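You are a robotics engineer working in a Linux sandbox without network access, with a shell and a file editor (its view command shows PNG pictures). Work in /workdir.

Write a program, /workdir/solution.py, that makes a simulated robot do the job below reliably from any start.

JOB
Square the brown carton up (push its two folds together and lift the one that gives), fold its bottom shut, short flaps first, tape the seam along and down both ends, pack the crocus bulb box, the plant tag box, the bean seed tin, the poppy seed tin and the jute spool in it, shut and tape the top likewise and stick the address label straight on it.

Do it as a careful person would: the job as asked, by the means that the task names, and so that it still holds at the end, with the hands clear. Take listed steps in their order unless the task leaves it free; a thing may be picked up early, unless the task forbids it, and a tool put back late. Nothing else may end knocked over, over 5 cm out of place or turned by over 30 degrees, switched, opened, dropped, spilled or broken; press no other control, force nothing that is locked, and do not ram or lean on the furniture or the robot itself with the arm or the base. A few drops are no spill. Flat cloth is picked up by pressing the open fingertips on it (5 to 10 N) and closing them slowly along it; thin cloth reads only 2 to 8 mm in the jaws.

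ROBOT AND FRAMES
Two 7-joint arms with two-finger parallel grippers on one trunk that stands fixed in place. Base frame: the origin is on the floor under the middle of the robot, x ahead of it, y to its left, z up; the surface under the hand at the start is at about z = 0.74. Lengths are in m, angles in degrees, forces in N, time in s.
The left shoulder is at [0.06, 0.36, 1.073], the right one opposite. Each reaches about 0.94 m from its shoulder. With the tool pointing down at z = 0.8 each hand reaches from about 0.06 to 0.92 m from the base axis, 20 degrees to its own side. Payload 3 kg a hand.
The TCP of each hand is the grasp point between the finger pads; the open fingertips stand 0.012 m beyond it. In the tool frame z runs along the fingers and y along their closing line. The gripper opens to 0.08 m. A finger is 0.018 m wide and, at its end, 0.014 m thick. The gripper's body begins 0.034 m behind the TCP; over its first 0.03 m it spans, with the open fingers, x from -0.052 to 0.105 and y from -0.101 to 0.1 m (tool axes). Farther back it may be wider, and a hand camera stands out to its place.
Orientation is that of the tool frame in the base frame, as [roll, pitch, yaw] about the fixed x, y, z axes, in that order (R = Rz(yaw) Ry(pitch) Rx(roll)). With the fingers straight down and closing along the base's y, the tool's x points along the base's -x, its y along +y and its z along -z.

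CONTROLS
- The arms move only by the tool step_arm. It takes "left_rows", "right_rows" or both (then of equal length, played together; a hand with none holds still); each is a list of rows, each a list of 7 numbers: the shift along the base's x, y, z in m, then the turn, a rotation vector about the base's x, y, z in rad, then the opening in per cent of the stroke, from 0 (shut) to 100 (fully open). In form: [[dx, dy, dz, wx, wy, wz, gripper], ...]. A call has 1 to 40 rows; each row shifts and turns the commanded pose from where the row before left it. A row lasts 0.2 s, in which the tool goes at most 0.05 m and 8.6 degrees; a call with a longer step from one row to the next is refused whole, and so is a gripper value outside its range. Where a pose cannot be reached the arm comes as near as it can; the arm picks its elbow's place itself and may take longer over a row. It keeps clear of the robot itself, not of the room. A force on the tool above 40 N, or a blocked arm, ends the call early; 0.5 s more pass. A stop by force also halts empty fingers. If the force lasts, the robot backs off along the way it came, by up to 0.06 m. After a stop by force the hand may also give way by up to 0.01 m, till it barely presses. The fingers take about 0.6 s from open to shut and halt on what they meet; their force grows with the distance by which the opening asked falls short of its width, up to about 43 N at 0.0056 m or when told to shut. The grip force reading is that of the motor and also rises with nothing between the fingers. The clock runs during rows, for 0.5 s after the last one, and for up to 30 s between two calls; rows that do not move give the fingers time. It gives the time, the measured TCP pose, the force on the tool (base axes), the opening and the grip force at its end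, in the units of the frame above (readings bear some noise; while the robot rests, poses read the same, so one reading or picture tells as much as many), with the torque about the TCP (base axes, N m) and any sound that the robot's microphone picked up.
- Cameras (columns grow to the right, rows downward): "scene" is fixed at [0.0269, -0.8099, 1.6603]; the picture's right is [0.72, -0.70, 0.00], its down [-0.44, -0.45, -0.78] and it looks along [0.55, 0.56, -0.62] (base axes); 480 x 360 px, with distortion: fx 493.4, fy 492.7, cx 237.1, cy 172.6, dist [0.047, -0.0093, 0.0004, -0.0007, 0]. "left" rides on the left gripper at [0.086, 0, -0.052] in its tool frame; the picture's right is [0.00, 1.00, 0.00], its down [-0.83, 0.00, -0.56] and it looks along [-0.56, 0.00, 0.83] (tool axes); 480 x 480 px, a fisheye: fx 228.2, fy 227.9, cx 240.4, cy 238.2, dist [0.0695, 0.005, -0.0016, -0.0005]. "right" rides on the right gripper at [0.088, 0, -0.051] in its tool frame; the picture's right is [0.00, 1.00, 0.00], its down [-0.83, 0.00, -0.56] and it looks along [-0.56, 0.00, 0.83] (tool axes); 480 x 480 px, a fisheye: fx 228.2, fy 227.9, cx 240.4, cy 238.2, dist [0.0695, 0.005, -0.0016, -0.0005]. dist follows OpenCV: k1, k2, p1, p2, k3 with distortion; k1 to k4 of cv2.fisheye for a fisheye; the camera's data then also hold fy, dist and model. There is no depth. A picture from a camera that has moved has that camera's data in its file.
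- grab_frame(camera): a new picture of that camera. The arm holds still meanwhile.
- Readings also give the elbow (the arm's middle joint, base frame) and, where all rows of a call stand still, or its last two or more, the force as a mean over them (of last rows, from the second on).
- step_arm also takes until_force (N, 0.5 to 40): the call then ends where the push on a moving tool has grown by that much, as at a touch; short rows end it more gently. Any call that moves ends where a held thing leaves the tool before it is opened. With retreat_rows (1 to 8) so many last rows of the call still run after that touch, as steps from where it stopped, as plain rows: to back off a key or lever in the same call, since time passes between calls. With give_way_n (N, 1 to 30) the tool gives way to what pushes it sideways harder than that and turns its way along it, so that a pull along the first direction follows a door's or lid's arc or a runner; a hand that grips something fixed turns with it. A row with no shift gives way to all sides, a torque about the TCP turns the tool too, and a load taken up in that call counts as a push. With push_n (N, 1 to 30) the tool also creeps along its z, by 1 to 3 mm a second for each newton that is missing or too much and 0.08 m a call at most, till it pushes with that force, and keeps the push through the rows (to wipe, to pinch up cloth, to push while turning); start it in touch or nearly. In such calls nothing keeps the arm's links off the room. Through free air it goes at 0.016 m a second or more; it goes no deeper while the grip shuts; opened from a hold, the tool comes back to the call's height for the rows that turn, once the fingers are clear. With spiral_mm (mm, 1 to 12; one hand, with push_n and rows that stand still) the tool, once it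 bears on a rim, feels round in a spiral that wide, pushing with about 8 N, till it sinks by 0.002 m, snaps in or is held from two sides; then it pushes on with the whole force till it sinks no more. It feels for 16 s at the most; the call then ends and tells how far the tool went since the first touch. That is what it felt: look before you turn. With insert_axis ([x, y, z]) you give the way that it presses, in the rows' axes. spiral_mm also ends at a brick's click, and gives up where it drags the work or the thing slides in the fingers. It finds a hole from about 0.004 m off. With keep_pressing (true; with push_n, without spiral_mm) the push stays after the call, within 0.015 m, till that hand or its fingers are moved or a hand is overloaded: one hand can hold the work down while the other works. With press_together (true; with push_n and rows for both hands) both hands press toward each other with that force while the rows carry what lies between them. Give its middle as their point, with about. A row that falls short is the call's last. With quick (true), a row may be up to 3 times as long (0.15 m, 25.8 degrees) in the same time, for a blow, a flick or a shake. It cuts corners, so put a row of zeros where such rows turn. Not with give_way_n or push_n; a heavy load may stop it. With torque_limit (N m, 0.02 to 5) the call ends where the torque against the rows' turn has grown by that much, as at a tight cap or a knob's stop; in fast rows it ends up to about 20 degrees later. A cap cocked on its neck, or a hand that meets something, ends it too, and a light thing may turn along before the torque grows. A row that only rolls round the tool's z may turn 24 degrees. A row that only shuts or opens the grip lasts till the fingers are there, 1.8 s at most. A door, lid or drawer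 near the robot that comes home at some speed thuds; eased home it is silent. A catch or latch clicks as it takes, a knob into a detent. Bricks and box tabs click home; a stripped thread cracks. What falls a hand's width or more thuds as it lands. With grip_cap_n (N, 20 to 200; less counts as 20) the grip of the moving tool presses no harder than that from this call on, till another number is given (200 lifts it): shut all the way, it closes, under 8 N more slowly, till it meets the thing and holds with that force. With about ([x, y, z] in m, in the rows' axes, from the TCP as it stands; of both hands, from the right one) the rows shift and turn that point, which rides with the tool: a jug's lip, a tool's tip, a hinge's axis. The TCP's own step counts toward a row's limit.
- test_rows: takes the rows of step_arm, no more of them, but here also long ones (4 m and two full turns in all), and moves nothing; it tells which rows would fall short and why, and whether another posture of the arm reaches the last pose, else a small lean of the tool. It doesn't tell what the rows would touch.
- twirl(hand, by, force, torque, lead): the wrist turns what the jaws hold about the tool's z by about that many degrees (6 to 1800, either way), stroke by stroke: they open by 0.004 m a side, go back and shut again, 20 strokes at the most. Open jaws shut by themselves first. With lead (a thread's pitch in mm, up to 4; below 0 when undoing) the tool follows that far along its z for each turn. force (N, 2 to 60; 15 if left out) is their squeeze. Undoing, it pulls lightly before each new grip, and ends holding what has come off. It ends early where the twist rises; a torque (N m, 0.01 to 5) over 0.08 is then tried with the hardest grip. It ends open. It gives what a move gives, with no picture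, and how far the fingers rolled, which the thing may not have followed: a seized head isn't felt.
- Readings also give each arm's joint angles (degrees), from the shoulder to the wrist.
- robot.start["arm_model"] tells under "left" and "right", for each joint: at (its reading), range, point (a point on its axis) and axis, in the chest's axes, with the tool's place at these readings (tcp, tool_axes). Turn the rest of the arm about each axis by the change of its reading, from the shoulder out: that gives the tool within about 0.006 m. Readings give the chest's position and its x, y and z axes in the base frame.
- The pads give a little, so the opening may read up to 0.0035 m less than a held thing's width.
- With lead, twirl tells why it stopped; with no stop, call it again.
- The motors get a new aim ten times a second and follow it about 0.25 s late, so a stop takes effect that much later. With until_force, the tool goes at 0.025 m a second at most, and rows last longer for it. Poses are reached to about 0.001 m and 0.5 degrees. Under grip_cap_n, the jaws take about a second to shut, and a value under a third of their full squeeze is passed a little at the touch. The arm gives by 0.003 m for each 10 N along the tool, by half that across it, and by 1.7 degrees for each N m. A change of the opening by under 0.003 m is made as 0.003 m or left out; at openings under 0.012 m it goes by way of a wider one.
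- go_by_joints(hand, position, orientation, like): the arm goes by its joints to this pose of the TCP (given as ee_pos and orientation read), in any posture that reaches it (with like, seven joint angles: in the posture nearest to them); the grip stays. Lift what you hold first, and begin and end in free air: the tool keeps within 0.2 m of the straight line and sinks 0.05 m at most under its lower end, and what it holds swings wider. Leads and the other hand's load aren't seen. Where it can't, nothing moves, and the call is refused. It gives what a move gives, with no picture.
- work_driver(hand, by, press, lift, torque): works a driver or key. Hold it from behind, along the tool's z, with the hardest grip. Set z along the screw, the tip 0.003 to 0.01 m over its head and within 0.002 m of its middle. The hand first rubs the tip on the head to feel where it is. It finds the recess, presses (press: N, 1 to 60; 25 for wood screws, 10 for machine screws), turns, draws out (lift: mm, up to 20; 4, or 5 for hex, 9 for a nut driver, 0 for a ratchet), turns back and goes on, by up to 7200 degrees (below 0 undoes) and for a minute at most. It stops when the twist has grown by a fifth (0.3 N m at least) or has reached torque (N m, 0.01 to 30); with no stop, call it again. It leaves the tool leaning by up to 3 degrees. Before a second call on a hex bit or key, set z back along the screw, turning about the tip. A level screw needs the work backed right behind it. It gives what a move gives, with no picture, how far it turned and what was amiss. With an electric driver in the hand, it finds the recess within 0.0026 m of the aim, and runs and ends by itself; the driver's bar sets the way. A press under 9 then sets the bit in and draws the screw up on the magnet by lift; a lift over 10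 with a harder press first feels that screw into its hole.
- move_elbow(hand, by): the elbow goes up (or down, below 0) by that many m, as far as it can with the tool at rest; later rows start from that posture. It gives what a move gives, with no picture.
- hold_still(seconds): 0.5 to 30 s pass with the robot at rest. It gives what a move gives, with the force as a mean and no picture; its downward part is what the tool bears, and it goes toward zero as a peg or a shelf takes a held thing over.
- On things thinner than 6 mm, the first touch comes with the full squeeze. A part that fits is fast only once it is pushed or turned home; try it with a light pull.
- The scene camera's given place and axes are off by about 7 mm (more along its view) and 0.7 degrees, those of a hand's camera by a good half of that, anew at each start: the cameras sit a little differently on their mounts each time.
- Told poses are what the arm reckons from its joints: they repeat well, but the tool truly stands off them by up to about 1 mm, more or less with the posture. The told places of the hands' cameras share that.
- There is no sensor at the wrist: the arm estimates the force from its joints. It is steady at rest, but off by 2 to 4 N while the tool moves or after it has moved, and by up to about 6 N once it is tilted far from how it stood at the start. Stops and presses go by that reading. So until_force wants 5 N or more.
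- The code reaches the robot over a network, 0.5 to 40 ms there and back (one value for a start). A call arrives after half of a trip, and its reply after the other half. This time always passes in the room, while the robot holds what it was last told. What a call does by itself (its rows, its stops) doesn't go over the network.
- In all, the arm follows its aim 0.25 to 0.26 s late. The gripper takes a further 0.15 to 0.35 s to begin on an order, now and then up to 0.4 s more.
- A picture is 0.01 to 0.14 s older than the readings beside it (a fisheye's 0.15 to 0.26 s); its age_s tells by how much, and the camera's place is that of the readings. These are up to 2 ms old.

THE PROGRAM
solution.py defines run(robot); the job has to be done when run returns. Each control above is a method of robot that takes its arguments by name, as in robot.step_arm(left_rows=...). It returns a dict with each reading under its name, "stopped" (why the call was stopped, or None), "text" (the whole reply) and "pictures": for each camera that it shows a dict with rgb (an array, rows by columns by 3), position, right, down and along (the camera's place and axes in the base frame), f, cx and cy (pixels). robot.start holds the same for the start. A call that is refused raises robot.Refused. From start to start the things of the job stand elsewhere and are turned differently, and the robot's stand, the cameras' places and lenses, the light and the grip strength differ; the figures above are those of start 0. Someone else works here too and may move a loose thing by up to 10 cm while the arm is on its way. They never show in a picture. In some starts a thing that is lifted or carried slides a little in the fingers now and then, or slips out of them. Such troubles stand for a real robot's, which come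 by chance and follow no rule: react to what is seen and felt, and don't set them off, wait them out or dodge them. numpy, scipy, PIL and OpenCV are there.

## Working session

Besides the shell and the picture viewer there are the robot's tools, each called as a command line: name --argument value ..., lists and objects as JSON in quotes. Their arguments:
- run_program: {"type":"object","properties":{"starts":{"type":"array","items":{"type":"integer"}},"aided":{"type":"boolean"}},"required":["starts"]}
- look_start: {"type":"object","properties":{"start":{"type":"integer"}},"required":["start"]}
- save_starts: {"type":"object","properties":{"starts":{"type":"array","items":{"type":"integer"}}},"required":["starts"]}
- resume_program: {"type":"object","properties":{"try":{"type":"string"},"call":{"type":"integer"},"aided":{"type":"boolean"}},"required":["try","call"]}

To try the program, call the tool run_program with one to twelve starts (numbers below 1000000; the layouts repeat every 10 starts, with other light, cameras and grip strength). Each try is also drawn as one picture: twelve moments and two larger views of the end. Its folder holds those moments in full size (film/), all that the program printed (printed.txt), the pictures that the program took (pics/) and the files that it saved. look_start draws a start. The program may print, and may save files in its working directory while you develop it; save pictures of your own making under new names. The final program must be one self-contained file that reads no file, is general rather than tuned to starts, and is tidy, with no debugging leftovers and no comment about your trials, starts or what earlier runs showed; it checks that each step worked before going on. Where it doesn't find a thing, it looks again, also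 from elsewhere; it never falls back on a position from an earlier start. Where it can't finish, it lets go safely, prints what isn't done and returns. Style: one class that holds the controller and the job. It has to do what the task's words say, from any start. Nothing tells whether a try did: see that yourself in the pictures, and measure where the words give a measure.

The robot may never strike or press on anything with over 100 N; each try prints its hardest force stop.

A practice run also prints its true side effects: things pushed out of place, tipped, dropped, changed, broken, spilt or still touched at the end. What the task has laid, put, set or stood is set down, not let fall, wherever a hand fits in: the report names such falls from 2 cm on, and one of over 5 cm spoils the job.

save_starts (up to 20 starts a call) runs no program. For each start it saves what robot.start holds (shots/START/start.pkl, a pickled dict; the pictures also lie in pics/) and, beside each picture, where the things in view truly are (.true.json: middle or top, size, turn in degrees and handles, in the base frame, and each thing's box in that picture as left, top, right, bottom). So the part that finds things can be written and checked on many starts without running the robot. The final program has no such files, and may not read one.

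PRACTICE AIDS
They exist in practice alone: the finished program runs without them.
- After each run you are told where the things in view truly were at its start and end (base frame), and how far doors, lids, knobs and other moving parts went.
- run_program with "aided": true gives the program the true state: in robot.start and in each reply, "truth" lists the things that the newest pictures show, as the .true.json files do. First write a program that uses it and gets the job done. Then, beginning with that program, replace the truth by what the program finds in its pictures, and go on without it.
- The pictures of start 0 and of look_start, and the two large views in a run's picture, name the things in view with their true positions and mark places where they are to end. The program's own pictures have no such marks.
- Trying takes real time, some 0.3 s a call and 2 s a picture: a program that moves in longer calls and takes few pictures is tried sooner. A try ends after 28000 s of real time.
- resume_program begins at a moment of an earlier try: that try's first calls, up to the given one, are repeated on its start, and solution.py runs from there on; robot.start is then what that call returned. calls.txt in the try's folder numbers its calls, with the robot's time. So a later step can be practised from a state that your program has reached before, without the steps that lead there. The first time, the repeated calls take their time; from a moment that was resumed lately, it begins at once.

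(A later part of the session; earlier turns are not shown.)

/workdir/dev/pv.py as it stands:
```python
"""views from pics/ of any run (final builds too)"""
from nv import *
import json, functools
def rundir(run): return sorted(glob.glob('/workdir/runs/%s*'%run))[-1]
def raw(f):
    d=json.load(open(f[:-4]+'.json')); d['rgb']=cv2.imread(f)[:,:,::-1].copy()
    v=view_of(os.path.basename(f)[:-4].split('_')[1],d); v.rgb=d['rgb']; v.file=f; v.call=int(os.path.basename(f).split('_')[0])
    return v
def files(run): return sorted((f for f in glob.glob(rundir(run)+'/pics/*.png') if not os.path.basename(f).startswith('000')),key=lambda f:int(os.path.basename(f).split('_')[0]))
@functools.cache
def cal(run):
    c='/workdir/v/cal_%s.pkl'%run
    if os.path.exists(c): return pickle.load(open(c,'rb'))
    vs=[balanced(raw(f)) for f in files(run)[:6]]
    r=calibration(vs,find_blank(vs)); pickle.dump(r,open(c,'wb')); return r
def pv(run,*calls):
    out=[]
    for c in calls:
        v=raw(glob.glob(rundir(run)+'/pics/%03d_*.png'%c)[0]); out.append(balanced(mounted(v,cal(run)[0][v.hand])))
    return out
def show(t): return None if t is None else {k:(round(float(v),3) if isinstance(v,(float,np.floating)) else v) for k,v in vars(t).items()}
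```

run_program --starts '[64,65,66,67,68,69,70,71,72,73]'

```text
start 64: the program ran to its end; ended at 935 s after 442 calls; force stops 0; side effects: none; picture: runs/105_start64/film.png
truly, at the start (base frame, m): brown carton middle [0.744, -0.136, 0.742], turned -94.0 degrees; crocus bulb box middle [0.707, 0.041, 0.76], turned 19.0 degrees; brown carton inside top [0.699, -0.133, 0.818], turned -94.0 degrees; plant tag box middle [0.678, 0.152, 0.752], turned -76.0 degrees; bean seed tin middle [0.766, 0.197, 0.756], turned -2.0 degrees; poppy seed tin middle [0.799, 0.102, 0.754], turned 127.0 degrees; jute spool middle [0.936, -0.211, 0.76], turned -64.0 degrees; address label middle [0.919, -0.362, 0.815], turned -93.0 degrees; brown carton back bottom flap middle [0.645, -0.28, 0.751], turned to 0.0 degrees (shut 90.0, open 0.0); brown carton right bottom flap middle [0.647, -0.315, 0.744], turned to -0.0 degrees (shut 90.0, open 0.0); brown carton front bottom flap middle [0.655, -0.13, 0.742], turned to 0.0 degrees (shut 90.0, open 0.0); brown carton back wall middle [0.734, -0.286, 0.751], turned to 178.0 degrees (shut 90.0, open 0.0); brown carton left bottom flap middle [0.661, -0.096, 0.748], turned to 0.0 degrees (shut 90.0, open 0.0); brown carton right wall middle [0.731, -0.321, 0.744], turned to 2.0 degrees (shut 90.0, open 0.0); brown carton left wall middle [0.746, -0.101, 0.748], turned to 2.0 degrees (shut 90.0, open 0.0); brown carton back top flap middle [0.822, -0.292, 0.751], turned to 0.0 degrees (shut 90.0, open 0.0)
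truly, at the end (base frame, m): brown carton middle [0.622, -0.214, 0.792], turned 164.0 degrees; address label middle [0.64, -0.138, 0.845], turned -107.0 degrees; brown carton back top flap middle [0.652, -0.103, 0.843], turned to 90.3 degrees (shut 90.0, open 0.0); brown carton front top flap middle [0.633, -0.177, 0.843], turned to 90.2 degrees (shut 90.0, open 0.0); brown carton right top flap middle [0.572, -0.119, 0.839], turned to 90.0 degrees (shut 90.0, open 0.0); brown carton left top flap middle [0.713, -0.161, 0.839], turned to 90.0 degrees (shut 90.0, open 0.0); brown carton back wall middle [0.662, -0.066, 0.792], turned to 90.8 degrees (shut 90.0, open 0.0); brown carton right wall middle [0.535, -0.109, 0.792], turned to 89.2 degrees (shut 90.0, open 0.0); brown carton left wall middle [0.75, -0.171, 0.792], turned to 89.2 degrees (shut 90.0, open 0.0); green tape gun middle [0.749, -0.545, 0.769], turned 14.0 degrees; label feeder middle [0.945, -0.363, 0.777], turned -93.0 degrees
truly, parts that move: brown carton back bottom flap turns from 90 (shut) to 0 (open) degrees: 0 at the start, -61.8 to 90.4 on the way, 90 at the end; brown carton right bottom flap turns from 90 (shut) to 0 (open) degrees: -0 at the start, -0 to 144.1 on the way, 89.7 at the end; brown carton front bottom flap turns from 90 (shut) to 0 (open) degrees: 0 at the start, -61.8 to 90.4 on the way, 90 at the end; brown carton back wall turns from 90 (shut) to 0 (open) degrees: 178 at the start, 46.8 to 178 on the way, 90.8 at the end; brown carton left bottom flap turns from 90 (shut) to 0 (open) degrees: 0 at the start, 0 to 151.8 on the way, 89.7 at the end; brown carton right wall turns from 90 (shut) to 0 (open) degrees: 2 at the start, 2 to 133.2 on the way, 89.2 at the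 end; brown carton left wall turns from 90 (shut) to 0 (open) degrees: 2 at the start, 2 to 133.2 on the way, 89.2 at the end; brown carton back top flap turns from 90 (shut) to 0 (open) degrees: 0 at the start, -68.8 to 90.3 on the way, 90.3 at the end

start 65: the program ran to its end; ended at 956 s after 453 calls; force stops 0; side effects: none; picture: runs/105_start65/film.png
truly, at the start (base frame, m): brown carton middle [0.635, -0.119, 0.742], turned -66.0 degrees; crocus bulb box middle [0.643, 0.08, 0.76], turned -179.0 degrees; brown carton inside top [0.594, -0.138, 0.818], turned -66.0 degrees; plant tag box middle [0.828, -0.049, 0.752], turned -72.0 degrees; bean seed tin middle [0.626, 0.33, 0.756], turned -91.0 degrees; poppy seed tin middle [0.715, 0.177, 0.754], turned 58.0 degrees; jute spool middle [0.775, 0.098, 0.76], turned -141.0 degrees; address label middle [0.947, -0.299, 0.815], turned -102.0 degrees; brown carton back bottom flap middle [0.615, -0.292, 0.751], turned to 0.0 degrees (shut 90.0, open 0.0); brown carton front bottom flap middle [0.554, -0.155, 0.742], turned to 0.0 degrees (shut 90.0, open 0.0); brown carton left bottom flap middle [0.543, -0.122, 0.748], turned to 0.0 degrees (shut 90.0, open 0.0); brown carton back wall middle [0.696, -0.257, 0.751], turned to 178.0 degrees (shut 90.0, open 0.0); brown carton left wall middle [0.621, -0.087, 0.748], turned to 2.0 degrees (shut 90.0, open 0.0); brown carton back top flap middle [0.777, -0.221, 0.751], turned to 0.0 degrees (shut 90.0, open 0.0); brown carton front top flap middle [0.716, -0.083, 0.742], turned to 0.0 degrees (shut 90.0, open 0.0); brown carton left top flap middle [0.699, -0.053, 0.748], turned to 0.0 degrees (shut 90.0, open 0.0)
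truly, at the end (base frame, m): brown carton middle [0.635, -0.159, 0.792], turned 165.0 degrees; address label middle [0.653, -0.083, 0.845], turned -106.0 degrees; brown carton back top flap middle [0.666, -0.047, 0.843], turned to 90.3 degrees (shut 90.0, open 0.0); brown carton front top flap middle [0.645, -0.122, 0.843], turned to 90.2 degrees (shut 90.0, open 0.0); brown carton right top flap middle [0.584, -0.065, 0.839], turned to 90.0 degrees (shut 90.0, open 0.0); brown carton left top flap middle [0.727, -0.104, 0.839], turned to 90.0 degrees (shut 90.0, open 0.0); brown carton back wall middle [0.676, -0.01, 0.792], turned to 90.2 degrees (shut 90.0, open 0.0); brown carton right wall middle [0.548, -0.055, 0.792], turned to 89.8 degrees (shut 90.0, open 0.0); brown carton left wall middle [0.763, -0.114, 0.792], turned to 89.8 degrees (shut 90.0, open 0.0); label feeder middle [0.972, -0.304, 0.777], turned -102.0 degrees; green tape gun middle [0.835, -0.497, 0.769], turned -16.0 degrees
truly, parts that move: brown carton back bottom flap turns from 90 (shut) to 0 (open) degrees: 0 at the start, -62.2 to 90.4 on the way, 90 at the end; brown carton front bottom flap turns from 90 (shut) to 0 (open) degrees: 0 at the start, -61.2 to 90.4 on the way, 90 at the end; brown carton left bottom flap turns from 90 (shut) to 0 (open) degrees: 0 at the start, 0 to 150.7 on the way, 89.7 at the end; brown carton back wall turns from 90 (shut) to 0 (open) degrees: 178 at the start, 46.6 to 178 on the way, 90.2 at the end; brown carton left wall turns from 90 (shut) to 0 (open) degrees: 2 at the start, 2 to 133.4 on the way, 89.8 at the end; brown carton back top flap turns from 90 (shut) to 0 (open) degrees: 0 at the start, -76.7 to 90.3 on the way, 90.3 at the end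; brown carton front top flap turns from 90 (shut) to 0 (open) degrees: 0 at the start, -76.8 to 90.3 on the way, 90.2 at the end; brown carton left top flap turns from 90 (shut) to 0 (open) degrees: 0 at the start, 0 to 146.1 on the way, 90 at the end

start 66: the program ran to its end; ended at 942 s after 440 calls; force stops 0; side effects: none; picture: runs/105_start66/film.png
truly, at the start (base frame, m): brown carton middle [0.626, -0.173, 0.742], turned -84.0 degrees; crocus bulb box middle [0.869, -0.008, 0.76], turned -49.0 degrees; brown carton inside top [0.582, -0.178, 0.818], turned -84.0 degrees; plant tag box middle [0.745, 0.189, 0.752], turned 18.0 degrees; bean seed tin middle [0.597, 0.163, 0.756], turned 68.0 degrees; poppy seed tin middle [0.841, 0.138, 0.754], turned 164.0 degrees; jute spool middle [0.836, -0.171, 0.76], turned 46.0 degrees; address label middle [0.922, -0.396, 0.815], turned -90.0 degrees; brown carton back bottom flap middle [0.554, -0.332, 0.751], turned to 0.0 degrees (shut 90.0, open 0.0); brown carton front bottom flap middle [0.538, -0.183, 0.742], turned to 0.0 degrees (shut 90.0, open 0.0); brown carton back wall middle [0.642, -0.322, 0.751], turned to 178.0 degrees (shut 90.0, open 0.0); brown carton left bottom flap middle [0.538, -0.147, 0.748], turned to 0.0 degrees (shut 90.0, open 0.0); brown carton left wall middle [0.622, -0.138, 0.748], turned to 2.0 degrees (shut 90.0, open 0.0); brown carton back top flap middle [0.731, -0.312, 0.751], turned to 0.0 degrees (shut 90.0, open 0.0); brown carton front top flap middle [0.714, -0.163, 0.742], turned to 0.0 degrees (shut 90.0, open 0.0); brown carton left top flap middle [0.707, -0.129, 0.748], turned to 0.0 degrees (shut 90.0, open 0.0)
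truly, at the end (base frame, m): brown carton middle [0.622, -0.217, 0.792], turned 164.0 degrees; address label middle [0.641, -0.14, 0.845], turned -107.0 degrees; brown carton back top flap middle [0.65, -0.104, 0.843], turned to 90.3 degrees (shut 90.0, open 0.0); brown carton front top flap middle [0.632, -0.18, 0.843], turned to 90.3 degrees (shut 90.0, open 0.0); brown carton left top flap middle [0.712, -0.163, 0.839], turned to 90.0 degrees (shut 90.0, open 0.0); brown carton right top flap middle [0.57, -0.122, 0.839], turned to 90.0 degrees (shut 90.0, open 0.0); brown carton back wall middle [0.66, -0.068, 0.792], turned to 91.3 degrees (shut 90.0, open 0.0); brown carton left wall middle [0.749, -0.172, 0.792], turned to 88.7 degrees (shut 90.0, open 0.0); brown carton right wall middle [0.533, -0.112, 0.792], turned to 88.7 degrees (shut 90.0, open 0.0); label feeder middle [0.948, -0.396, 0.777], turned -90.0 degrees
truly, parts that move: brown carton back bottom flap turns from 90 (shut) to 0 (open) degrees: 0 at the start, -62.1 to 90.4 on the way, 90 at the end; brown carton front bottom flap turns from 90 (shut) to 0 (open) degrees: 0 at the start, -61.8 to 90.4 on the way, 90 at the end; brown carton back wall turns from 90 (shut) to 0 (open) degrees: 178 at the start, 46.6 to 178 on the way, 91.3 at the end; brown carton left bottom flap turns from 90 (shut) to 0 (open) degrees: 0 at the start, 0 to 151.9 on the way, 89.7 at the end; brown carton left wall turns from 90 (shut) to 0 (open) degrees: 2 at the start, 2 to 133.4 on the way, 88.7 at the end; brown carton back top flap turns from 90 (shut) to 0 (open) degrees: 0 at the start, -74.1 to 90.3 on the way, 90.3 at the end; brown carton front top flap turns from 90 (shut) to 0 (open) degrees: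 0 at the start, -73.4 to 90.3 on the way, 90.3 at the end; brown carton left top flap turns from 90 (shut) to 0 (open) degrees: 0 at the start, 0 to 146.2 on the way, 90 at the end
tape seam: a move ended early (stopped in row 25 (right hand): the held thing left the tool; the commanded pose is now the measured one)

start 67: the program ran to its end; ended at 908 s after 429 calls; force stops 0; side effects: none; picture: runs/105_start67/film.png
truly, at the start (base frame, m): brown carton middle [0.621, -0.095, 0.742], turned -82.0 degrees; crocus bulb box middle [0.828, 0.226, 0.76], turned -88.0 degrees; brown carton inside top [0.577, -0.101, 0.818], turned -82.0 degrees; plant tag box middle [0.606, 0.366, 0.752], turned 104.0 degrees; bean seed tin middle [0.665, 0.198, 0.756], turned -24.0 degrees; poppy seed tin middle [0.735, 0.117, 0.754], turned -90.0 degrees; jute spool middle [0.892, -0.155, 0.76], turned 35.0 degrees; address label middle [0.935, -0.281, 0.815], turned -84.0 degrees; brown carton back bottom flap middle [0.554, -0.256, 0.751], turned to 0.0 degrees (shut 90.0, open 0.0); brown carton back wall middle [0.642, -0.243, 0.751], turned to 178.0 degrees (shut 90.0, open 0.0); brown carton front bottom flap middle [0.533, -0.107, 0.742], turned to 0.0 degrees (shut 90.0, open 0.0); brown carton left top flap middle [0.7, -0.049, 0.748], turned to 0.0 degrees (shut 90.0, open 0.0); brown carton left wall middle [0.616, -0.06, 0.748], turned to 2.0 degrees (shut 90.0, open 0.0); brown carton left bottom flap middle [0.532, -0.072, 0.748], turned to 0.0 degrees (shut 90.0, open 0.0); brown carton back top flap middle [0.73, -0.231, 0.751], turned to 0.0 degrees (shut 90.0, open 0.0); brown carton front top flap middle [0.709, -0.083, 0.742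], turned to 0.0 degrees (shut 90.0, open 0.0)
truly, at the end (base frame, m): brown carton middle [0.635, -0.141, 0.792], turned 164.0 degrees; address label middle [0.652, -0.064, 0.845], turned -106.0 degrees; brown carton front top flap middle [0.646, -0.104, 0.843], turned to 90.2 degrees (shut 90.0, open 0.0); brown carton back top flap middle [0.663, -0.029, 0.843], turned to 90.3 degrees (shut 90.0, open 0.0); brown carton left top flap middle [0.725, -0.087, 0.839], turned to 90.0 degrees (shut 90.0, open 0.0); brown carton right top flap middle [0.584, -0.046, 0.839], turned to 90.0 degrees (shut 90.0, open 0.0); brown carton back wall middle [0.673, 0.008, 0.792], turned to 91.4 degrees (shut 90.0, open 0.0); brown carton left wall middle [0.762, -0.096, 0.792], turned to 88.6 degrees (shut 90.0, open 0.0); brown carton right wall middle [0.547, -0.036, 0.792], turned to 88.6 degrees (shut 90.0, open 0.0); label feeder middle [0.961, -0.278, 0.777], turned -84.0 degrees; carton leaflet middle [1.002, 0.156, 0.873], turned -91.0 degrees; green tape gun middle [0.756, -0.497, 0.769], turned 7.0 degrees
truly, parts that move: brown carton back bottom flap turns from 90 (shut) to 0 (open) degrees: 0 at the start, -61.9 to 90.3 on the way, 90 at the end; brown carton back wall turns from 90 (shut) to 0 (open) degrees: 178 at the start, 47.7 to 178 on the way, 91.4 at the end; brown carton front bottom flap turns from 90 (shut) to 0 (open) degrees: 0 at the start, -61 to 90.4 on the way, 90 at the end; brown carton left top flap turns from 90 (shut) to 0 (open) degrees: 0 at the start, 0 to 146.1 on the way, 90 at the end; brown carton left wall turns from 90 (shut) to 0 (open) degrees: 2 at the start, 2 to 132.3 on the way, 88.6 at the end; brown carton left bottom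 flap turns from 90 (shut) to 0 (open) degrees: 0 at the start, 0 to 152.6 on the way, 89.7 at the end; brown carton back top flap turns from 90 (shut) to 0 (open) degrees: 0 at the start, -74.2 to 90.3 on the way, 90.3 at the end; brown carton front top flap turns from 90 (shut) to 0 (open) degrees: 0 at the start, -75.9 to 90.3 on the way, 90.2 at the end

start 68: the program ran to its end; ended at 1118 s after 535 calls; force stops 0; side effects: none; picture: runs/105_start68/film.png
truly, at the start (base frame, m): brown carton middle [0.744, -0.077, 0.742], turned -83.0 degrees; crocus bulb box middle [0.64, 0.165, 0.76], turned 43.0 degrees; brown carton inside top [0.699, -0.083, 0.818], turned -83.0 degrees; plant tag box middle [0.777, 0.121, 0.752], turned -81.0 degrees; bean seed tin middle [0.897, 0.138, 0.756], turned 4.0 degrees; poppy seed tin middle [0.793, 0.271, 0.754], turned -57.0 degrees; jute spool middle [0.58, 0.055, 0.76], turned 91.0 degrees; address label middle [0.955, -0.297, 0.815], turned -117.0 degrees; brown carton back bottom flap middle [0.674, -0.237, 0.751], turned to 0.0 degrees (shut 90.0, open 0.0); brown carton right bottom flap middle [0.682, -0.271, 0.744], turned to -0.0 degrees (shut 90.0, open 0.0); brown carton front bottom flap middle [0.655, -0.088, 0.742], turned to 0.0 degrees (shut 90.0, open 0.0); brown carton left bottom flap middle [0.655, -0.053, 0.748], turned to 0.0 degrees (shut 90.0, open 0.0); brown carton back wall middle [0.762, -0.226, 0.751], turned to 178.0 degrees (shut 90.0, open 0.0); brown carton right wall middle [0.766, -0.261, 0.744], turned to 2.0 degrees (shut 90.0, open 0.0); brown carton left wall middle [0.739, -0.043, 0.748], turned to 2.0 degrees (shut 90.0, open 0.0); brown carton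 back top flap middle [0.85, -0.215, 0.751], turned to 0.0 degrees (shut 90.0, open 0.0)
truly, at the end (base frame, m): brown carton middle [0.658, -0.113, 0.792], turned 164.0 degrees; address label middle [0.677, -0.035, 0.845], turned -106.0 degrees; brown carton back top flap middle [0.689, -0.002, 0.843], turned to 90.3 degrees (shut 90.0, open 0.0); brown carton front top flap middle [0.669, -0.076, 0.843], turned to 90.2 degrees (shut 90.0, open 0.0); brown carton right top flap middle [0.608, -0.018, 0.839], turned to 90.0 degrees (shut 90.0, open 0.0); brown carton left top flap middle [0.751, -0.06, 0.829], turned to 104.8 degrees (shut 90.0, open 0.0); brown carton back wall middle [0.699, 0.035, 0.792], turned to 90.8 degrees (shut 90.0, open 0.0); brown carton right wall middle [0.571, -0.008, 0.792], turned to 89.2 degrees (shut 90.0, open 0.0); brown carton left wall middle [0.786, -0.07, 0.792], turned to 89.2 degrees (shut 90.0, open 0.0); label feeder middle [0.978, -0.308, 0.777], turned -116.0 degrees
truly, parts that move: brown carton back bottom flap turns from 90 (shut) to 0 (open) degrees: 0 at the start, -62 to 90.4 on the way, 90 at the end; brown carton right bottom flap turns from 90 (shut) to 0 (open) degrees: -0 at the start, -0 to 148.4 on the way, 89.7 at the end; brown carton front bottom flap turns from 90 (shut) to 0 (open) degrees: 0 at the start, -61.4 to 90.4 on the way, 90 at the end; brown carton left bottom flap turns from 90 (shut) to 0 (open) degrees: 0 at the start, 0 to 149.9 on the way, 89.7 at the end; brown carton back wall turns from 90 (shut) to 0 (open) degrees: 178 at the start, 47.2 to 178 on the way, 90.8 at the end; brown carton right wall turns from 90 (shut) to 0 (open) degrees: 2 at the start, 2 to 132.8 on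 the way, 89.2 at the end; brown carton left wall turns from 90 (shut) to 0 (open) degrees: 2 at the start, 2 to 132.8 on the way, 89.2 at the end; brown carton back top flap turns from 90 (shut) to 0 (open) degrees: 0 at the start, -72.8 to 90.3 on the way, 90.3 at the end
pack one: a move ended early (stopped in row 15 (left hand): the held thing left the tool; the commanded pose is now the measured one)
pack one: a move ended early (stopped in row 8 (left hand): the held thing left the tool; the commanded pose is now the measured one)

start 69: the program ran to its end; ended at 952 s after 449 calls; force stops 0; side effects: none; picture: runs/105_start69/film.png
truly, at the start (base frame, m): brown carton middle [0.728, 0.07, 0.742], turned -106.0 degrees; crocus bulb box middle [0.93, 0.217, 0.76], turned 172.0 degrees; brown carton inside top [0.685, 0.082, 0.818], turned -106.0 degrees; plant tag box middle [0.613, 0.383, 0.752], turned 63.0 degrees; bean seed tin middle [0.562, 0.209, 0.756], turned 5.0 degrees; poppy seed tin middle [0.842, 0.354, 0.754], turned -168.0 degrees; jute spool middle [0.721, 0.302, 0.76], turned -94.0 degrees; address label middle [0.903, -0.228, 0.815], turned -92.0 degrees; brown carton right bottom flap middle [0.597, -0.085, 0.744], turned to -0.0 degrees (shut 90.0, open 0.0); brown carton back bottom flap middle [0.603, -0.05, 0.751], turned to 0.0 degrees (shut 90.0, open 0.0); brown carton left bottom flap middle [0.656, 0.127, 0.748], turned to 0.0 degrees (shut 90.0, open 0.0); brown carton back wall middle [0.688, -0.074, 0.751], turned to 178.0 degrees (shut 90.0, open 0.0); brown carton front bottom flap middle [0.643, 0.094, 0.742], turned to 0.0 degrees (shut 90.0, open 0.0); brown carton back top flap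 middle [0.774, -0.098, 0.751], turned to 0.0 degrees (shut 90.0, open 0.0); brown carton left wall middle [0.738, 0.104, 0.748], turned to 2.0 degrees (shut 90.0, open 0.0)
truly, at the end (base frame, m): brown carton middle [0.637, -0.12, 0.792], turned 163.0 degrees; address label middle [0.657, -0.044, 0.845], turned -108.0 degrees; brown carton back top flap middle [0.67, -0.009, 0.843], turned to 90.3 degrees (shut 90.0, open 0.0); brown carton front top flap middle [0.649, -0.084, 0.843], turned to 90.3 degrees (shut 90.0, open 0.0); brown carton right top flap middle [0.589, -0.024, 0.839], turned to 90.0 degrees (shut 90.0, open 0.0); brown carton left top flap middle [0.729, -0.068, 0.839], turned to 90.0 degrees (shut 90.0, open 0.0); brown carton back wall middle [0.681, 0.027, 0.792], turned to 90.8 degrees (shut 90.0, open 0.0); brown carton right wall middle [0.552, -0.013, 0.792], turned to 89.2 degrees (shut 90.0, open 0.0); brown carton left wall middle [0.766, -0.079, 0.792], turned to 89.2 degrees (shut 90.0, open 0.0); label feeder middle [0.929, -0.228, 0.777], turned -92.0 degrees; green tape gun middle [0.803, -0.406, 0.769], turned 11.0 degrees
truly, parts that move: brown carton right bottom flap turns from 90 (shut) to 0 (open) degrees: -0 at the start, -0.1 to 146 on the way, 89.8 at the end; brown carton back bottom flap turns from 90 (shut) to 0 (open) degrees: 0 at the start, -61.9 to 90.4 on the way, 90 at the end; brown carton left bottom flap turns from 90 (shut) to 0 (open) degrees: 0 at the start, 0 to 152.4 on the way, 89.7 at the end; brown carton back wall turns from 90 (shut) to 0 (open) degrees: 178 at the start, 46.1 to 178 on the way, 90.8 at the end; brown carton front bottom flap turns from 90 (shut) to 0 (open) degrees: 0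 at the start, -61.2 to 90.5 on the way, 90 at the end; brown carton back top flap turns from 90 (shut) to 0 (open) degrees: 0 at the start, -73.3 to 90.3 on the way, 90.3 at the end; brown carton left wall turns from 90 (shut) to 0 (open) degrees: 2 at the start, 2 to 133.9 on the way, 89.2 at the end; brown carton left top flap turns from 90 (shut) to 0 (open) degrees: 0 at the start, 0 to 146.1 on the way, 90 at the end
fold short flaps: a move ended early (out of reach)

start 70: the program ran to its end; ended at 923 s after 433 calls; force stops 0; side effects: none; picture: runs/105_start70/film.png
truly, at the start (base frame, m): brown carton middle [0.654, -0.068, 0.742], turned -94.0 degrees; crocus bulb box middle [0.714, 0.326, 0.76], turned -13.0 degrees; brown carton inside top [0.61, -0.065, 0.818], turned -94.0 degrees; plant tag box middle [0.835, 0.181, 0.752], turned -32.0 degrees; bean seed tin middle [0.621, 0.165, 0.756], turned -88.0 degrees; poppy seed tin middle [0.894, 0.074, 0.754], turned -84.0 degrees; jute spool middle [0.742, 0.123, 0.76], turned 45.0 degrees; address label middle [0.91, -0.312, 0.815], turned -73.0 degrees; brown carton back bottom flap middle [0.554, -0.211, 0.751], turned to 0.0 degrees (shut 90.0, open 0.0); brown carton front bottom flap middle [0.565, -0.061, 0.742], turned to 0.0 degrees (shut 90.0, open 0.0); brown carton back wall middle [0.643, -0.218, 0.751], turned to 178.0 degrees (shut 90.0, open 0.0); brown carton left bottom flap middle [0.572, -0.027, 0.748], turned to 0.0 degrees (shut 90.0, open 0.0); brown carton left wall middle [0.657, -0.033, 0.748], turned to 2.0 degrees (shut 90.0, open 0.0); brown carton back top flap middle [0.731, -0.224, 0.751], turned to 0.0 degrees (shut 90.0, open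 0.0); brown carton front top flap middle [0.743, -0.075, 0.742], turned to 0.0 degrees (shut 90.0, open 0.0); brown carton left top flap middle [0.741, -0.039, 0.748], turned to 0.0 degrees (shut 90.0, open 0.0)
truly, at the end (base frame, m): brown carton middle [0.622, -0.215, 0.792], turned 164.0 degrees; address label middle [0.639, -0.14, 0.845], turned -107.0 degrees; brown carton back top flap middle [0.652, -0.103, 0.843], turned to 90.3 degrees (shut 90.0, open 0.0); brown carton front top flap middle [0.632, -0.178, 0.843], turned to 90.3 degrees (shut 90.0, open 0.0); brown carton right top flap middle [0.571, -0.121, 0.839], turned to 90.0 degrees (shut 90.0, open 0.0); brown carton left top flap middle [0.713, -0.16, 0.839], turned to 90.0 degrees (shut 90.0, open 0.0); brown carton back wall middle [0.663, -0.066, 0.792], turned to 90.4 degrees (shut 90.0, open 0.0); brown carton right wall middle [0.535, -0.11, 0.792], turned to 89.6 degrees (shut 90.0, open 0.0); brown carton left wall middle [0.75, -0.17, 0.792], turned to 89.6 degrees (shut 90.0, open 0.0); green tape gun middle [0.732, -0.524, 0.769], turned 24.0 degrees; label feeder middle [0.935, -0.304, 0.777], turned -73.0 degrees
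truly, parts that move: brown carton back bottom flap turns from 90 (shut) to 0 (open) degrees: 0 at the start, -61.7 to 90.4 on the way, 90 at the end; brown carton front bottom flap turns from 90 (shut) to 0 (open) degrees: 0 at the start, -61.6 to 90.4 on the way, 90 at the end; brown carton back wall turns from 90 (shut) to 0 (open) degrees: 178 at the start, 46.1 to 178 on the way, 90.4 at the end; brown carton left bottom flap turns from 90 (shut) to 0 (open) degrees: 0 at the start, 0 to 151 on the way, 89.7 at the end; brown carton left wall turns from 90 (shut) to 0 (open) degrees: 2 at the start, 2 to 133.9 on the way, 89.6 at the end; brown carton back top flap turns from 90 (shut) to 0 (open) degrees: 0 at the start, -73.3 to 90.3 on the way, 90.3 at the end; brown carton front top flap turns from 90 (shut) to 0 (open) degrees: 0 at the start, -76.6 to 90.3 on the way, 90.3 at the end; brown carton left top flap turns from 90 (shut) to 0 (open) degrees: 0 at the start, 0 to 146.1 on the way, 90 at the end

start 71: the program ran to its end; ended at 920 s after 435 calls; force stops 0; side effects: none; picture: runs/105_start71/film.png
truly, at the start (base frame, m): brown carton middle [0.661, -0.138, 0.742], turned -93.0 degrees; crocus bulb box middle [0.569, 0.177, 0.76], turned 48.0 degrees; brown carton inside top [0.616, -0.136, 0.818], turned -93.0 degrees; plant tag box middle [0.695, 0.247, 0.752], turned 155.0 degrees; bean seed tin middle [0.57, 0.3, 0.756], turned 150.0 degrees; poppy seed tin middle [0.88, -0.035, 0.754], turned 147.0 degrees; jute spool middle [0.861, 0.175, 0.76], turned 18.0 degrees; address label middle [0.94, -0.28, 0.815], turned -90.0 degrees; brown carton back wall middle [0.653, -0.288, 0.751], turned to 178.0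 degrees (shut 90.0, open 0.0); brown carton back bottom flap middle [0.564, -0.284, 0.751], turned to 0.0 degrees (shut 90.0, open 0.0); brown carton back top flap middle [0.742, -0.292, 0.751], turned to 0.0 degrees (shut 90.0, open 0.0); brown carton front bottom flap middle [0.572, -0.134, 0.742], turned to 0.0 degrees (shut 90.0, open 0.0); brown carton left wall middle [0.662, -0.103, 0.748], turned to 2.0 degrees (shut 90.0, open 0.0); brown carton left bottom flap middle [0.577, -0.099, 0.748], turned to 0.0 degrees (shut 90.0, open 0.0); brown carton front top flap middle [0.749, -0.143, 0.742], turned to 0.0 degrees (shut 90.0, open 0.0); brown carton left top flap middle [0.747, -0.107, 0.748], turned to 0.0 degrees (shut 90.0, open 0.0)
truly, at the end (base frame, m): brown carton middle [0.636, -0.141, 0.792], turned 164.0 degrees; address label middle [0.654, -0.066, 0.845], turned -107.0 degrees; brown carton back top flap middle [0.667, -0.03, 0.843], turned to 90.3 degrees (shut 90.0, open 0.0); brown carton front top flap middle [0.646, -0.104, 0.843], turned to 90.2 degrees (shut 90.0, open 0.0); brown carton right top flap middle [0.586, -0.046, 0.839], turned to 90.0 degrees (shut 90.0, open 0.0); brown carton left top flap middle [0.727, -0.088, 0.839], turned to 90.0 degrees (shut 90.0, open 0.0); brown carton back wall middle [0.677, 0.007, 0.792], turned to 90.4 degrees (shut 90.0, open 0.0); brown carton right wall middle [0.549, -0.036, 0.792], turned to 89.6 degrees (shut 90.0, open 0.0); brown carton left wall middle [0.764, -0.098, 0.792], turned to 89.6 degrees (shut 90.0, open 0.0); green tape gun middle [0.735, -0.48, 0.769], turned 5.0 degrees; label feeder middle [0.966, -0.28, 0.777], turned -90.0 degrees
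truly, parts that move: brown carton back wall turns from 90 (shut) to 0 (open) degrees: 178 at the start, 46.5 to 178 on the way, 90.4 at the end; brown carton back bottom flap turns from 90 (shut) to 0 (open) degrees: 0 at the start, -61.8 to 90.4 on the way, 90 at the end; brown carton back top flap turns from 90 (shut) to 0 (open) degrees: 0 at the start, -72.5 to 90.3 on the way, 90.3 at the end; brown carton front bottom flap turns from 90 (shut) to 0 (open) degrees: 0 at the start, -61.6 to 90.5 on the way, 90 at the end; brown carton left wall turns from 90 (shut) to 0 (open) degrees: 2 at the start, 2 to 133.5 on the way, 89.6 at the end; brown carton left bottom flap turns from 90 (shut) to 0 (open) degrees: 0 at the start, 0 to 152.7 on the way, 89.7 at the end; brown carton front top flap turns from 90 (shut) to 0 (open) degrees: 0 at the start, -78.8 to 90.3 on the way, 90.2 at the end; brown carton left top flap turns from 90 (shut) to 0 (open) degrees: 0 at the start, 0 to 146.1 on the way, 90 at the end

start 72: the program ran to its end; ended at 910 s after 437 calls; force stops 0; side effects: none; picture: runs/105_start72/film.png
truly, at the start (base frame, m): brown carton middle [0.645, -0.111, 0.742], turned -72.0 degrees; crocus bulb box middle [0.615, 0.17, 0.76], turned 87.0 degrees; brown carton inside top [0.603, -0.124, 0.818], turned -72.0 degrees; plant tag box middle [0.596, 0.262, 0.752], turned -13.0 degrees; bean seed tin middle [0.651, 0.075, 0.756], turned -45.0 degrees; poppy seed tin middle [0.698, 0.336, 0.754], turned -123.0 degrees; jute spool middle [0.859, -0.169, 0.76], turned -98.0 degrees; address label middle [0.876, -0.299, 0.815], turned -107.0 degrees; brown carton left top flap middle [0.715, -0.051, 0.748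], turned to 0.0 degrees (shut 90.0, open 0.0); brown carton left wall middle [0.634, -0.077, 0.748], turned to 2.0 degrees (shut 90.0, open 0.0)
truly, at the end (base frame, m): brown carton middle [0.636, -0.141, 0.792], turned 165.0 degrees; address label middle [0.656, -0.065, 0.845], turned -106.0 degrees; brown carton back top flap middle [0.668, -0.03, 0.843], turned to 90.3 degrees (shut 90.0, open 0.0); brown carton front top flap middle [0.646, -0.104, 0.843], turned to 90.2 degrees (shut 90.0, open 0.0); brown carton right top flap middle [0.586, -0.047, 0.839], turned to 90.0 degrees (shut 90.0, open 0.0); brown carton left top flap middle [0.728, -0.086, 0.839], turned to 90.0 degrees (shut 90.0, open 0.0); brown carton back wall middle [0.678, 0.007, 0.792], turned to 89.9 degrees (shut 90.0, open 0.0); brown carton right wall middle [0.549, -0.037, 0.792], turned to 90.1 degrees (shut 90.0, open 0.0); brown carton left wall middle [0.765, -0.096, 0.792], turned to 90.1 degrees (shut 90.0, open 0.0); label feeder middle [0.901, -0.306, 0.777], turned -107.0 degrees; carton leaflet middle [0.997, 0.108, 0.873], turned -76.0 degrees; green tape gun middle [0.729, -0.505, 0.769], turned 21.0 degrees
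truly, parts that move: brown carton left top flap turns from 90 (shut) to 0 (open) degrees: 0 at the start, 0 to 146.2 on the way, 90 at the end; brown carton left wall turns from 90 (shut) to 0 (open) degrees: 2 at the start, 2 to 133.6 on the way, 90.1 at the end; brown carton back bottom flap turns from 90 (shut) to 0 (open) degrees: 0 at the start, -62 to 90.4 on the way, 90 at the end; brown carton right bottom flap turns from 90 (shut) to 0 (open) degrees: -0 at the start, -0.1 to 145.9 on the way, 89.7 at the end; brown carton back wall turns from 90 (shut) to 0 (open) degrees: 178 at the start, 46.4 to 178 on the way, 89.9 at the end; brown carton right wall turns from 90 (shut) to 0 (open) degrees: 2 at the start, 2 to 133.6 on the way, 90.1 at the end; brown carton left bottom flap turns from 90 (shut) to 0 (open) degrees: 0 at the start, 0 to 151.8 on the way, 89.7 at the end; brown carton front top flap turns from 90 (shut) to 0 (open) degrees: 0 at the start, -76 to 90.3 on the way, 90.2 at the end

start 73: the program ran to its end; ended at 1093 s after 540 calls; force stops 0; side effects: none; picture: runs/105_start73/film.png
truly, at the start (base frame, m): brown carton middle [0.697, -0.069, 0.742], turned -112.0 degrees; crocus bulb box middle [0.592, 0.159, 0.76], turned -44.0 degrees; brown carton inside top [0.656, -0.053, 0.818], turned -112.0 degrees; plant tag box middle [0.734, 0.127, 0.752], turned 37.0 degrees; bean seed tin middle [0.632, 0.267, 0.756], turned -31.0 degrees; poppy seed tin middle [0.78, 0.295, 0.754], turned -22.0 degrees; jute spool middle [0.895, -0.13, 0.76], turned 25.0 degrees; address label middle [0.931, -0.277, 0.815], turned -93.0 degrees; brown carton back wall middle [0.64, -0.208, 0.751], turned to 178.0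 degrees (shut 90.0, open 0.0); brown carton back top flap middle [0.723, -0.242, 0.751], turned to 0.0 degrees (shut 90.0, open 0.0); brown carton back bottom flap middle [0.558, -0.175, 0.751], turned to 0.0 degrees (shut 90.0, open 0.0); brown carton right bottom flap middle [0.548, -0.209, 0.744], turned to -0.0 degrees (shut 90.0, open 0.0); brown carton front top flap middle [0.779, -0.103, 0.742], turned to 0.0 degrees (shut 90.0, open 0.0); brown carton left wall middle [0.71, -0.037, 0.748], turned to 2.0 degrees (shut 90.0, open 0.0); brown carton front bottom flap middle [0.615, -0.036, 0.742], turned to 0.0 degrees (shut 90.0, open 0.0); brown carton left top flap middle [0.789, -0.069, 0.748], turned to 0.0 degrees (shut 90.0, open 0.0)
truly, at the end (base frame, m): brown carton middle [0.631, -0.139, 0.792], turned 163.0 degrees; address label middle [0.651, -0.064, 0.845], turned -108.0 degrees; brown carton back top flap middle [0.667, -0.029, 0.843], turned to 90.3 degrees (shut 90.0, open 0.0); brown carton front top flap middle [0.642, -0.103, 0.843], turned to 90.2 degrees (shut 90.0, open 0.0); brown carton left top flap middle [0.725, -0.087, 0.839], turned to 90.0 degrees (shut 90.0, open 0.0); brown carton right top flap middle [0.584, -0.045, 0.839], turned to 90.0 degrees (shut 90.0, open 0.0); brown carton back wall middle [0.678, 0.007, 0.792], turned to 89.3 degrees (shut 90.0, open 0.0); brown carton left wall middle [0.762, -0.098, 0.792], turned to 90.7 degrees (shut 90.0, open 0.0); brown carton right wall middle [0.548, -0.033, 0.792], turned to 90.7 degrees (shut 90.0, open 0.0); green tape gun middle [0.737, -0.47, 0.769], turned -1.0 degrees; label feeder middle [0.957, -0.278, 0.777], turned -93.0 degrees; carton leaflet middle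 [1.046, 0.154, 0.873], turned -71.0 degrees
truly, parts that move: brown carton back wall turns from 90 (shut) to 0 (open) degrees: 178 at the start, 45.5 to 178 on the way, 89.3 at the end; brown carton back top flap turns from 90 (shut) to 0 (open) degrees: 0 at the start, -73.2 to 90.3 on the way, 90.3 at the end; brown carton back bottom flap turns from 90 (shut) to 0 (open) degrees: 0 at the start, -61.7 to 90.4 on the way, 90 at the end; brown carton right bottom flap turns from 90 (shut) to 0 (open) degrees: -0 at the start, -0.1 to 145.9 on the way, 89.8 at the end; brown carton front top flap turns from 90 (shut) to 0 (open) degrees: 0 at the start, -75.6 to 90.3 on the way, 90.2 at the end; brown carton left wall turns from 90 (shut) to 0 (open) degrees: 2 at the start, 2 to 134.5 on the way, 90.7 at the end; brown carton front bottom flap turns from 90 (shut) to 0 (open) degrees: 0 at the start, -61.7 to 90.4 on the way, 90 at the end; brown carton left top flap turns from 90 (shut) to 0 (open) degrees: 0 at the start, 0 to 146.1 on the way, 90 at the end
pack one: a move ended early (stopped in row 3 (left hand): the held thing left the tool; the commanded pose is now the measured one)
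```

```bash
cd /workdir; python3 dev/audit.py 105 64 65 66 67 68; cp v/m.png v/a1.png; python3 dev/audit.py 105 69 70 71 72 73; cp v/m.png v/a2.png; head -5 runs/105_start68/calls.txt | cut -c1-200
```

```text
1 2.5 s step_arm
2 2.6 s grab_frame
3 2.6 s grab_frame
4 6.2 s step_arm
5 6.2 s grab_frame
```

View /workdir/v/a1.png

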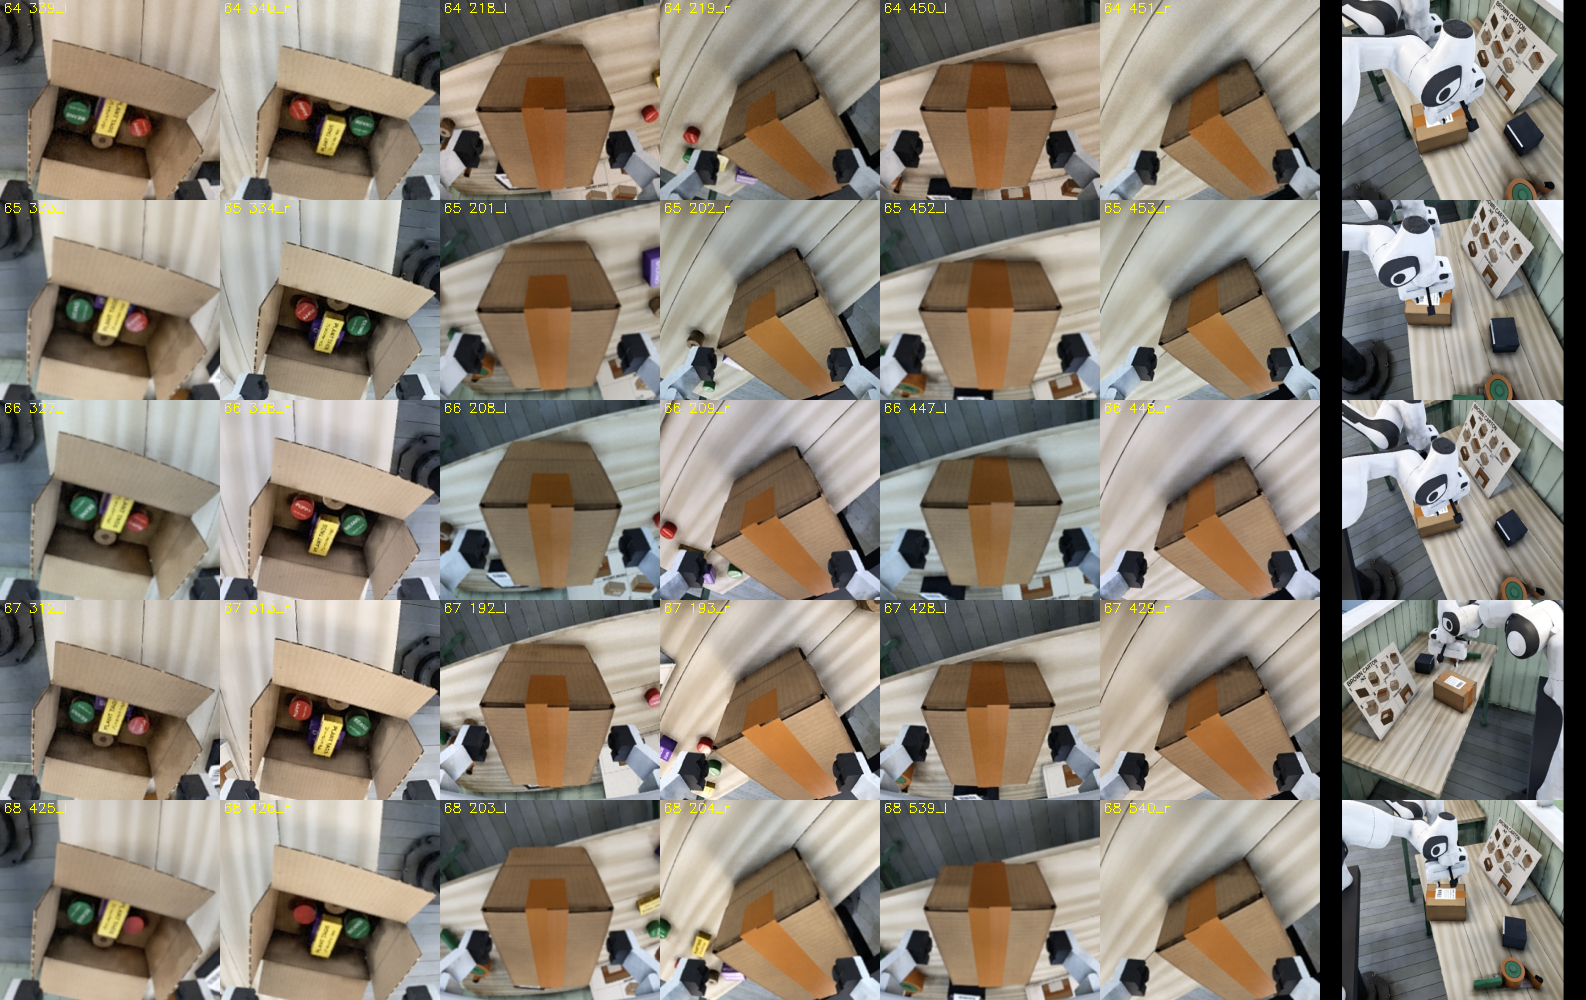

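View /workdir/v/a2.png

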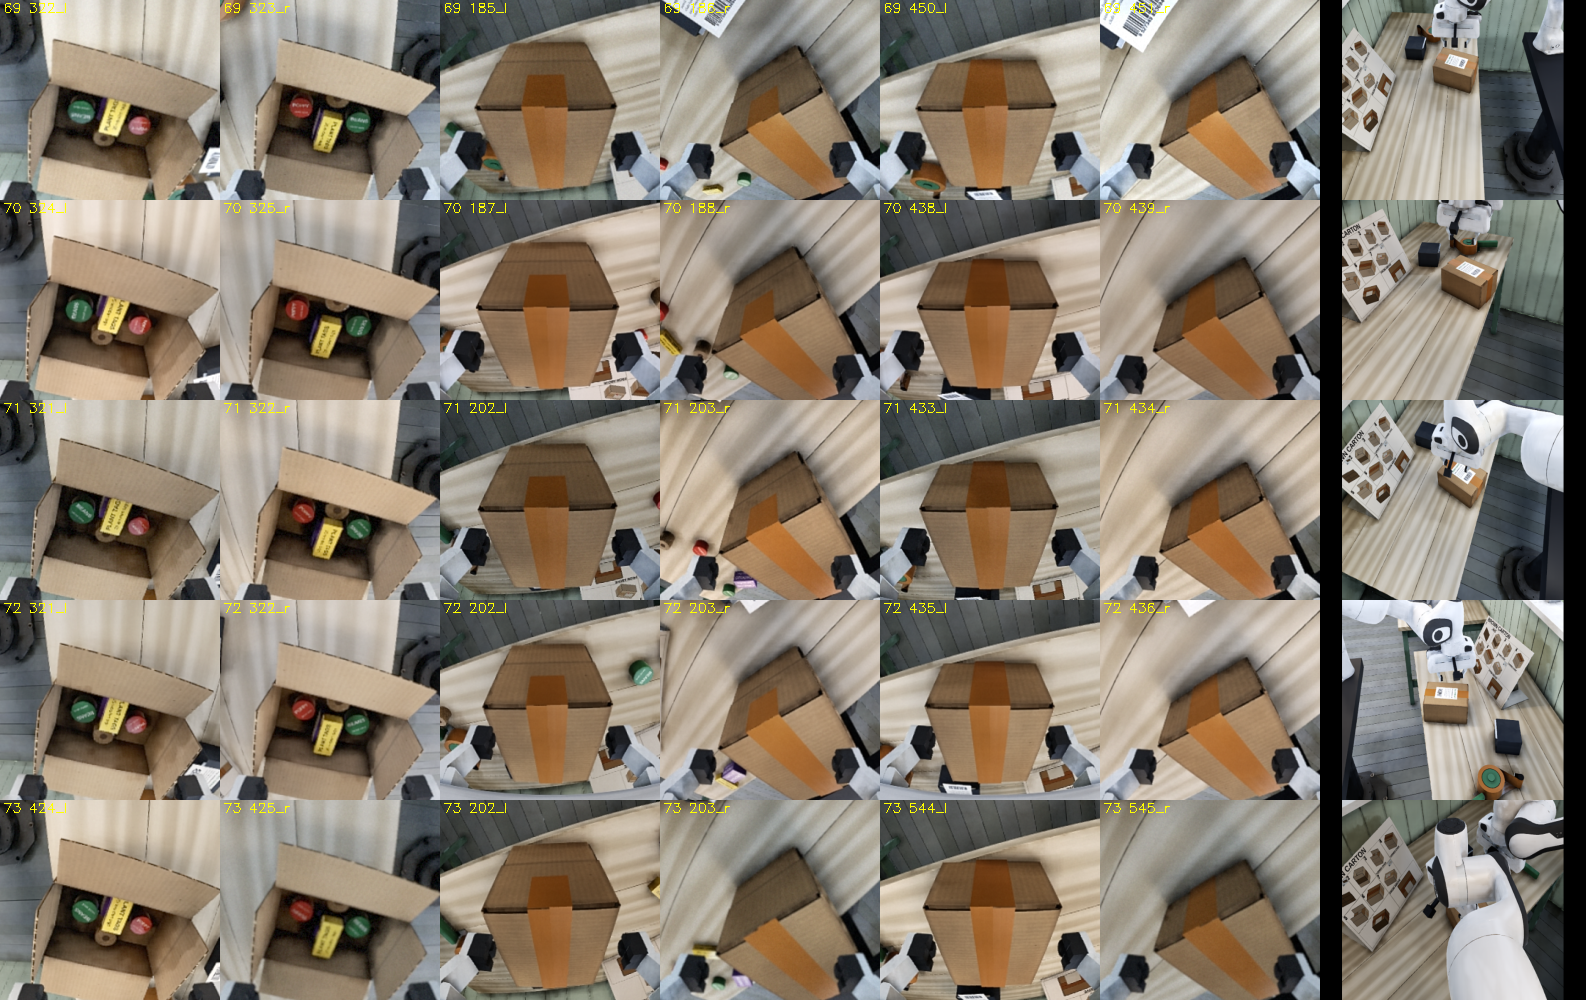

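```bash
cd /workdir; cat dev/mont.py; for s in 73 68 69; do ls runs/105_start$s/pics | grep png | sed 's/_\(.\).*/\1/' | tr '\n' ' '; echo; done; cat runs/105_start73/printed.txt | cut -c1-150
```

```text
import sys, glob, cv2, numpy as np
sys.path.insert(0,'dev'); from vis import save, montage
# mont.py RUN cols scale crop(x0,y0,x1,y1 or -) names...
run=sorted(glob.glob('runs/%s*'%sys.argv[1]))[-1]
ims=[]
for n in sys.argv[5:]:
    f=glob.glob(run+'/pics/%s_*.png'%n)[0]
    im=cv2.imread(f)[:,:,::-1].copy()
    if sys.argv[4]!='-':
        x0,y0,x1,y1=map(int,sys.argv[4].split(',')); im=im[y0:y1,x0:x1].copy()
    cv2.putText(im,f.split('/')[-1][:-4],(4,14),0,0.5,(255,255,0),1); ims.append(im)
save('m',montage(ims,int(sys.argv[2])),float(sys.argv[3]))
000l 000r 000s 002l 003r 006l 007r 009l 010r 013r 015r 035l 036r 051l 052r 064l 065r 089l 090r 103l 104r 119l 120r 132l 133r 138r 140r 146r 150r 196r 199l 200r 202l 203r 206l 207r 212r 214r 220r 224r 275r 278l 279r 281l 282r 292l 293r 305l 306r 312l 313r 315l 318l 329l 330r 332l 334l 346l 347r 349l 351l 366l 367r 369l 370r 372l 374l 386l 387r 389l 391l 393l 395l 407l 408r 410r 412r 424l 425r 434l 435r 447l 448r 464l 465r 473l 474r 478r 480r 487r 490r 538r 541l 542r 544l 545r 552l 553r 555r 574l 575r 590l 591r 
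000l 000r 000s 002l 003r 006l 007r 009l 010r 013l 015l 035l 036r 050l 051r 063l 064r 088l 089r 102l 103r 118l 119r 129l 130r 135r 137r 143r 147r 197r 200l 201r 203l 204r 217l 218r 230l 231r 237l 238r 241l 243l 255l 256r 258l 260l 272l 273r 275l 277l 288l 290l 305l 306r 309l 310r 312l 314l 326l 327r 329l 331l 341r 344l 346l 356r 358l 360l 376l 377r 379l 380r 382l 385l 396l 397r 399l 401l 412r 414r 425l 426r 436l 437r 447l 448r 462l 463r 472l 473r 477r 479r 485r 488r 533r 536l 537r 539l 540r 546l 547r 549r 568l 569r 584l 585r 
000l 000r 000s 002l 003r 006l 007r 009l 010r 019l 020r 035l 036r 048l 049r 074l 075r 089l 090r 105l 106r 116l 117r 122r 124r 130r 134r 179r 182l 183r 185l 186r 199l 200r 212l 213r 219l 220r 223l 225l 235l 238l 249l 250r 253l 255l 257l 259l 271l 272r 274l 276l 288l 289r 291l 293l 305l 306r 308l 310l 322l 323r 332l 333r 355l 356r 358l 359r 375l 376r 385l 386r 390r 392r 398r 401r 444r 447l 448r 450l 451r 457l 458r 461r 479l 480r 496l 497r 
pack one: a move ended early (stopped in row 3 (left hand): the held thing left the tool; the commanded pose is now the measured one)
```

```bash
cd /workdir; python3 dev/mont.py 105_start73 4 1 60,20,440,360 200 202 203 207 279 281 282 545; cp v/m.png v/a1.png; python3 dev/mont.py 105_start68 4 1 60,40,440,380 436 437 447 448 462 463 472 473
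```

```text
(no output)
```

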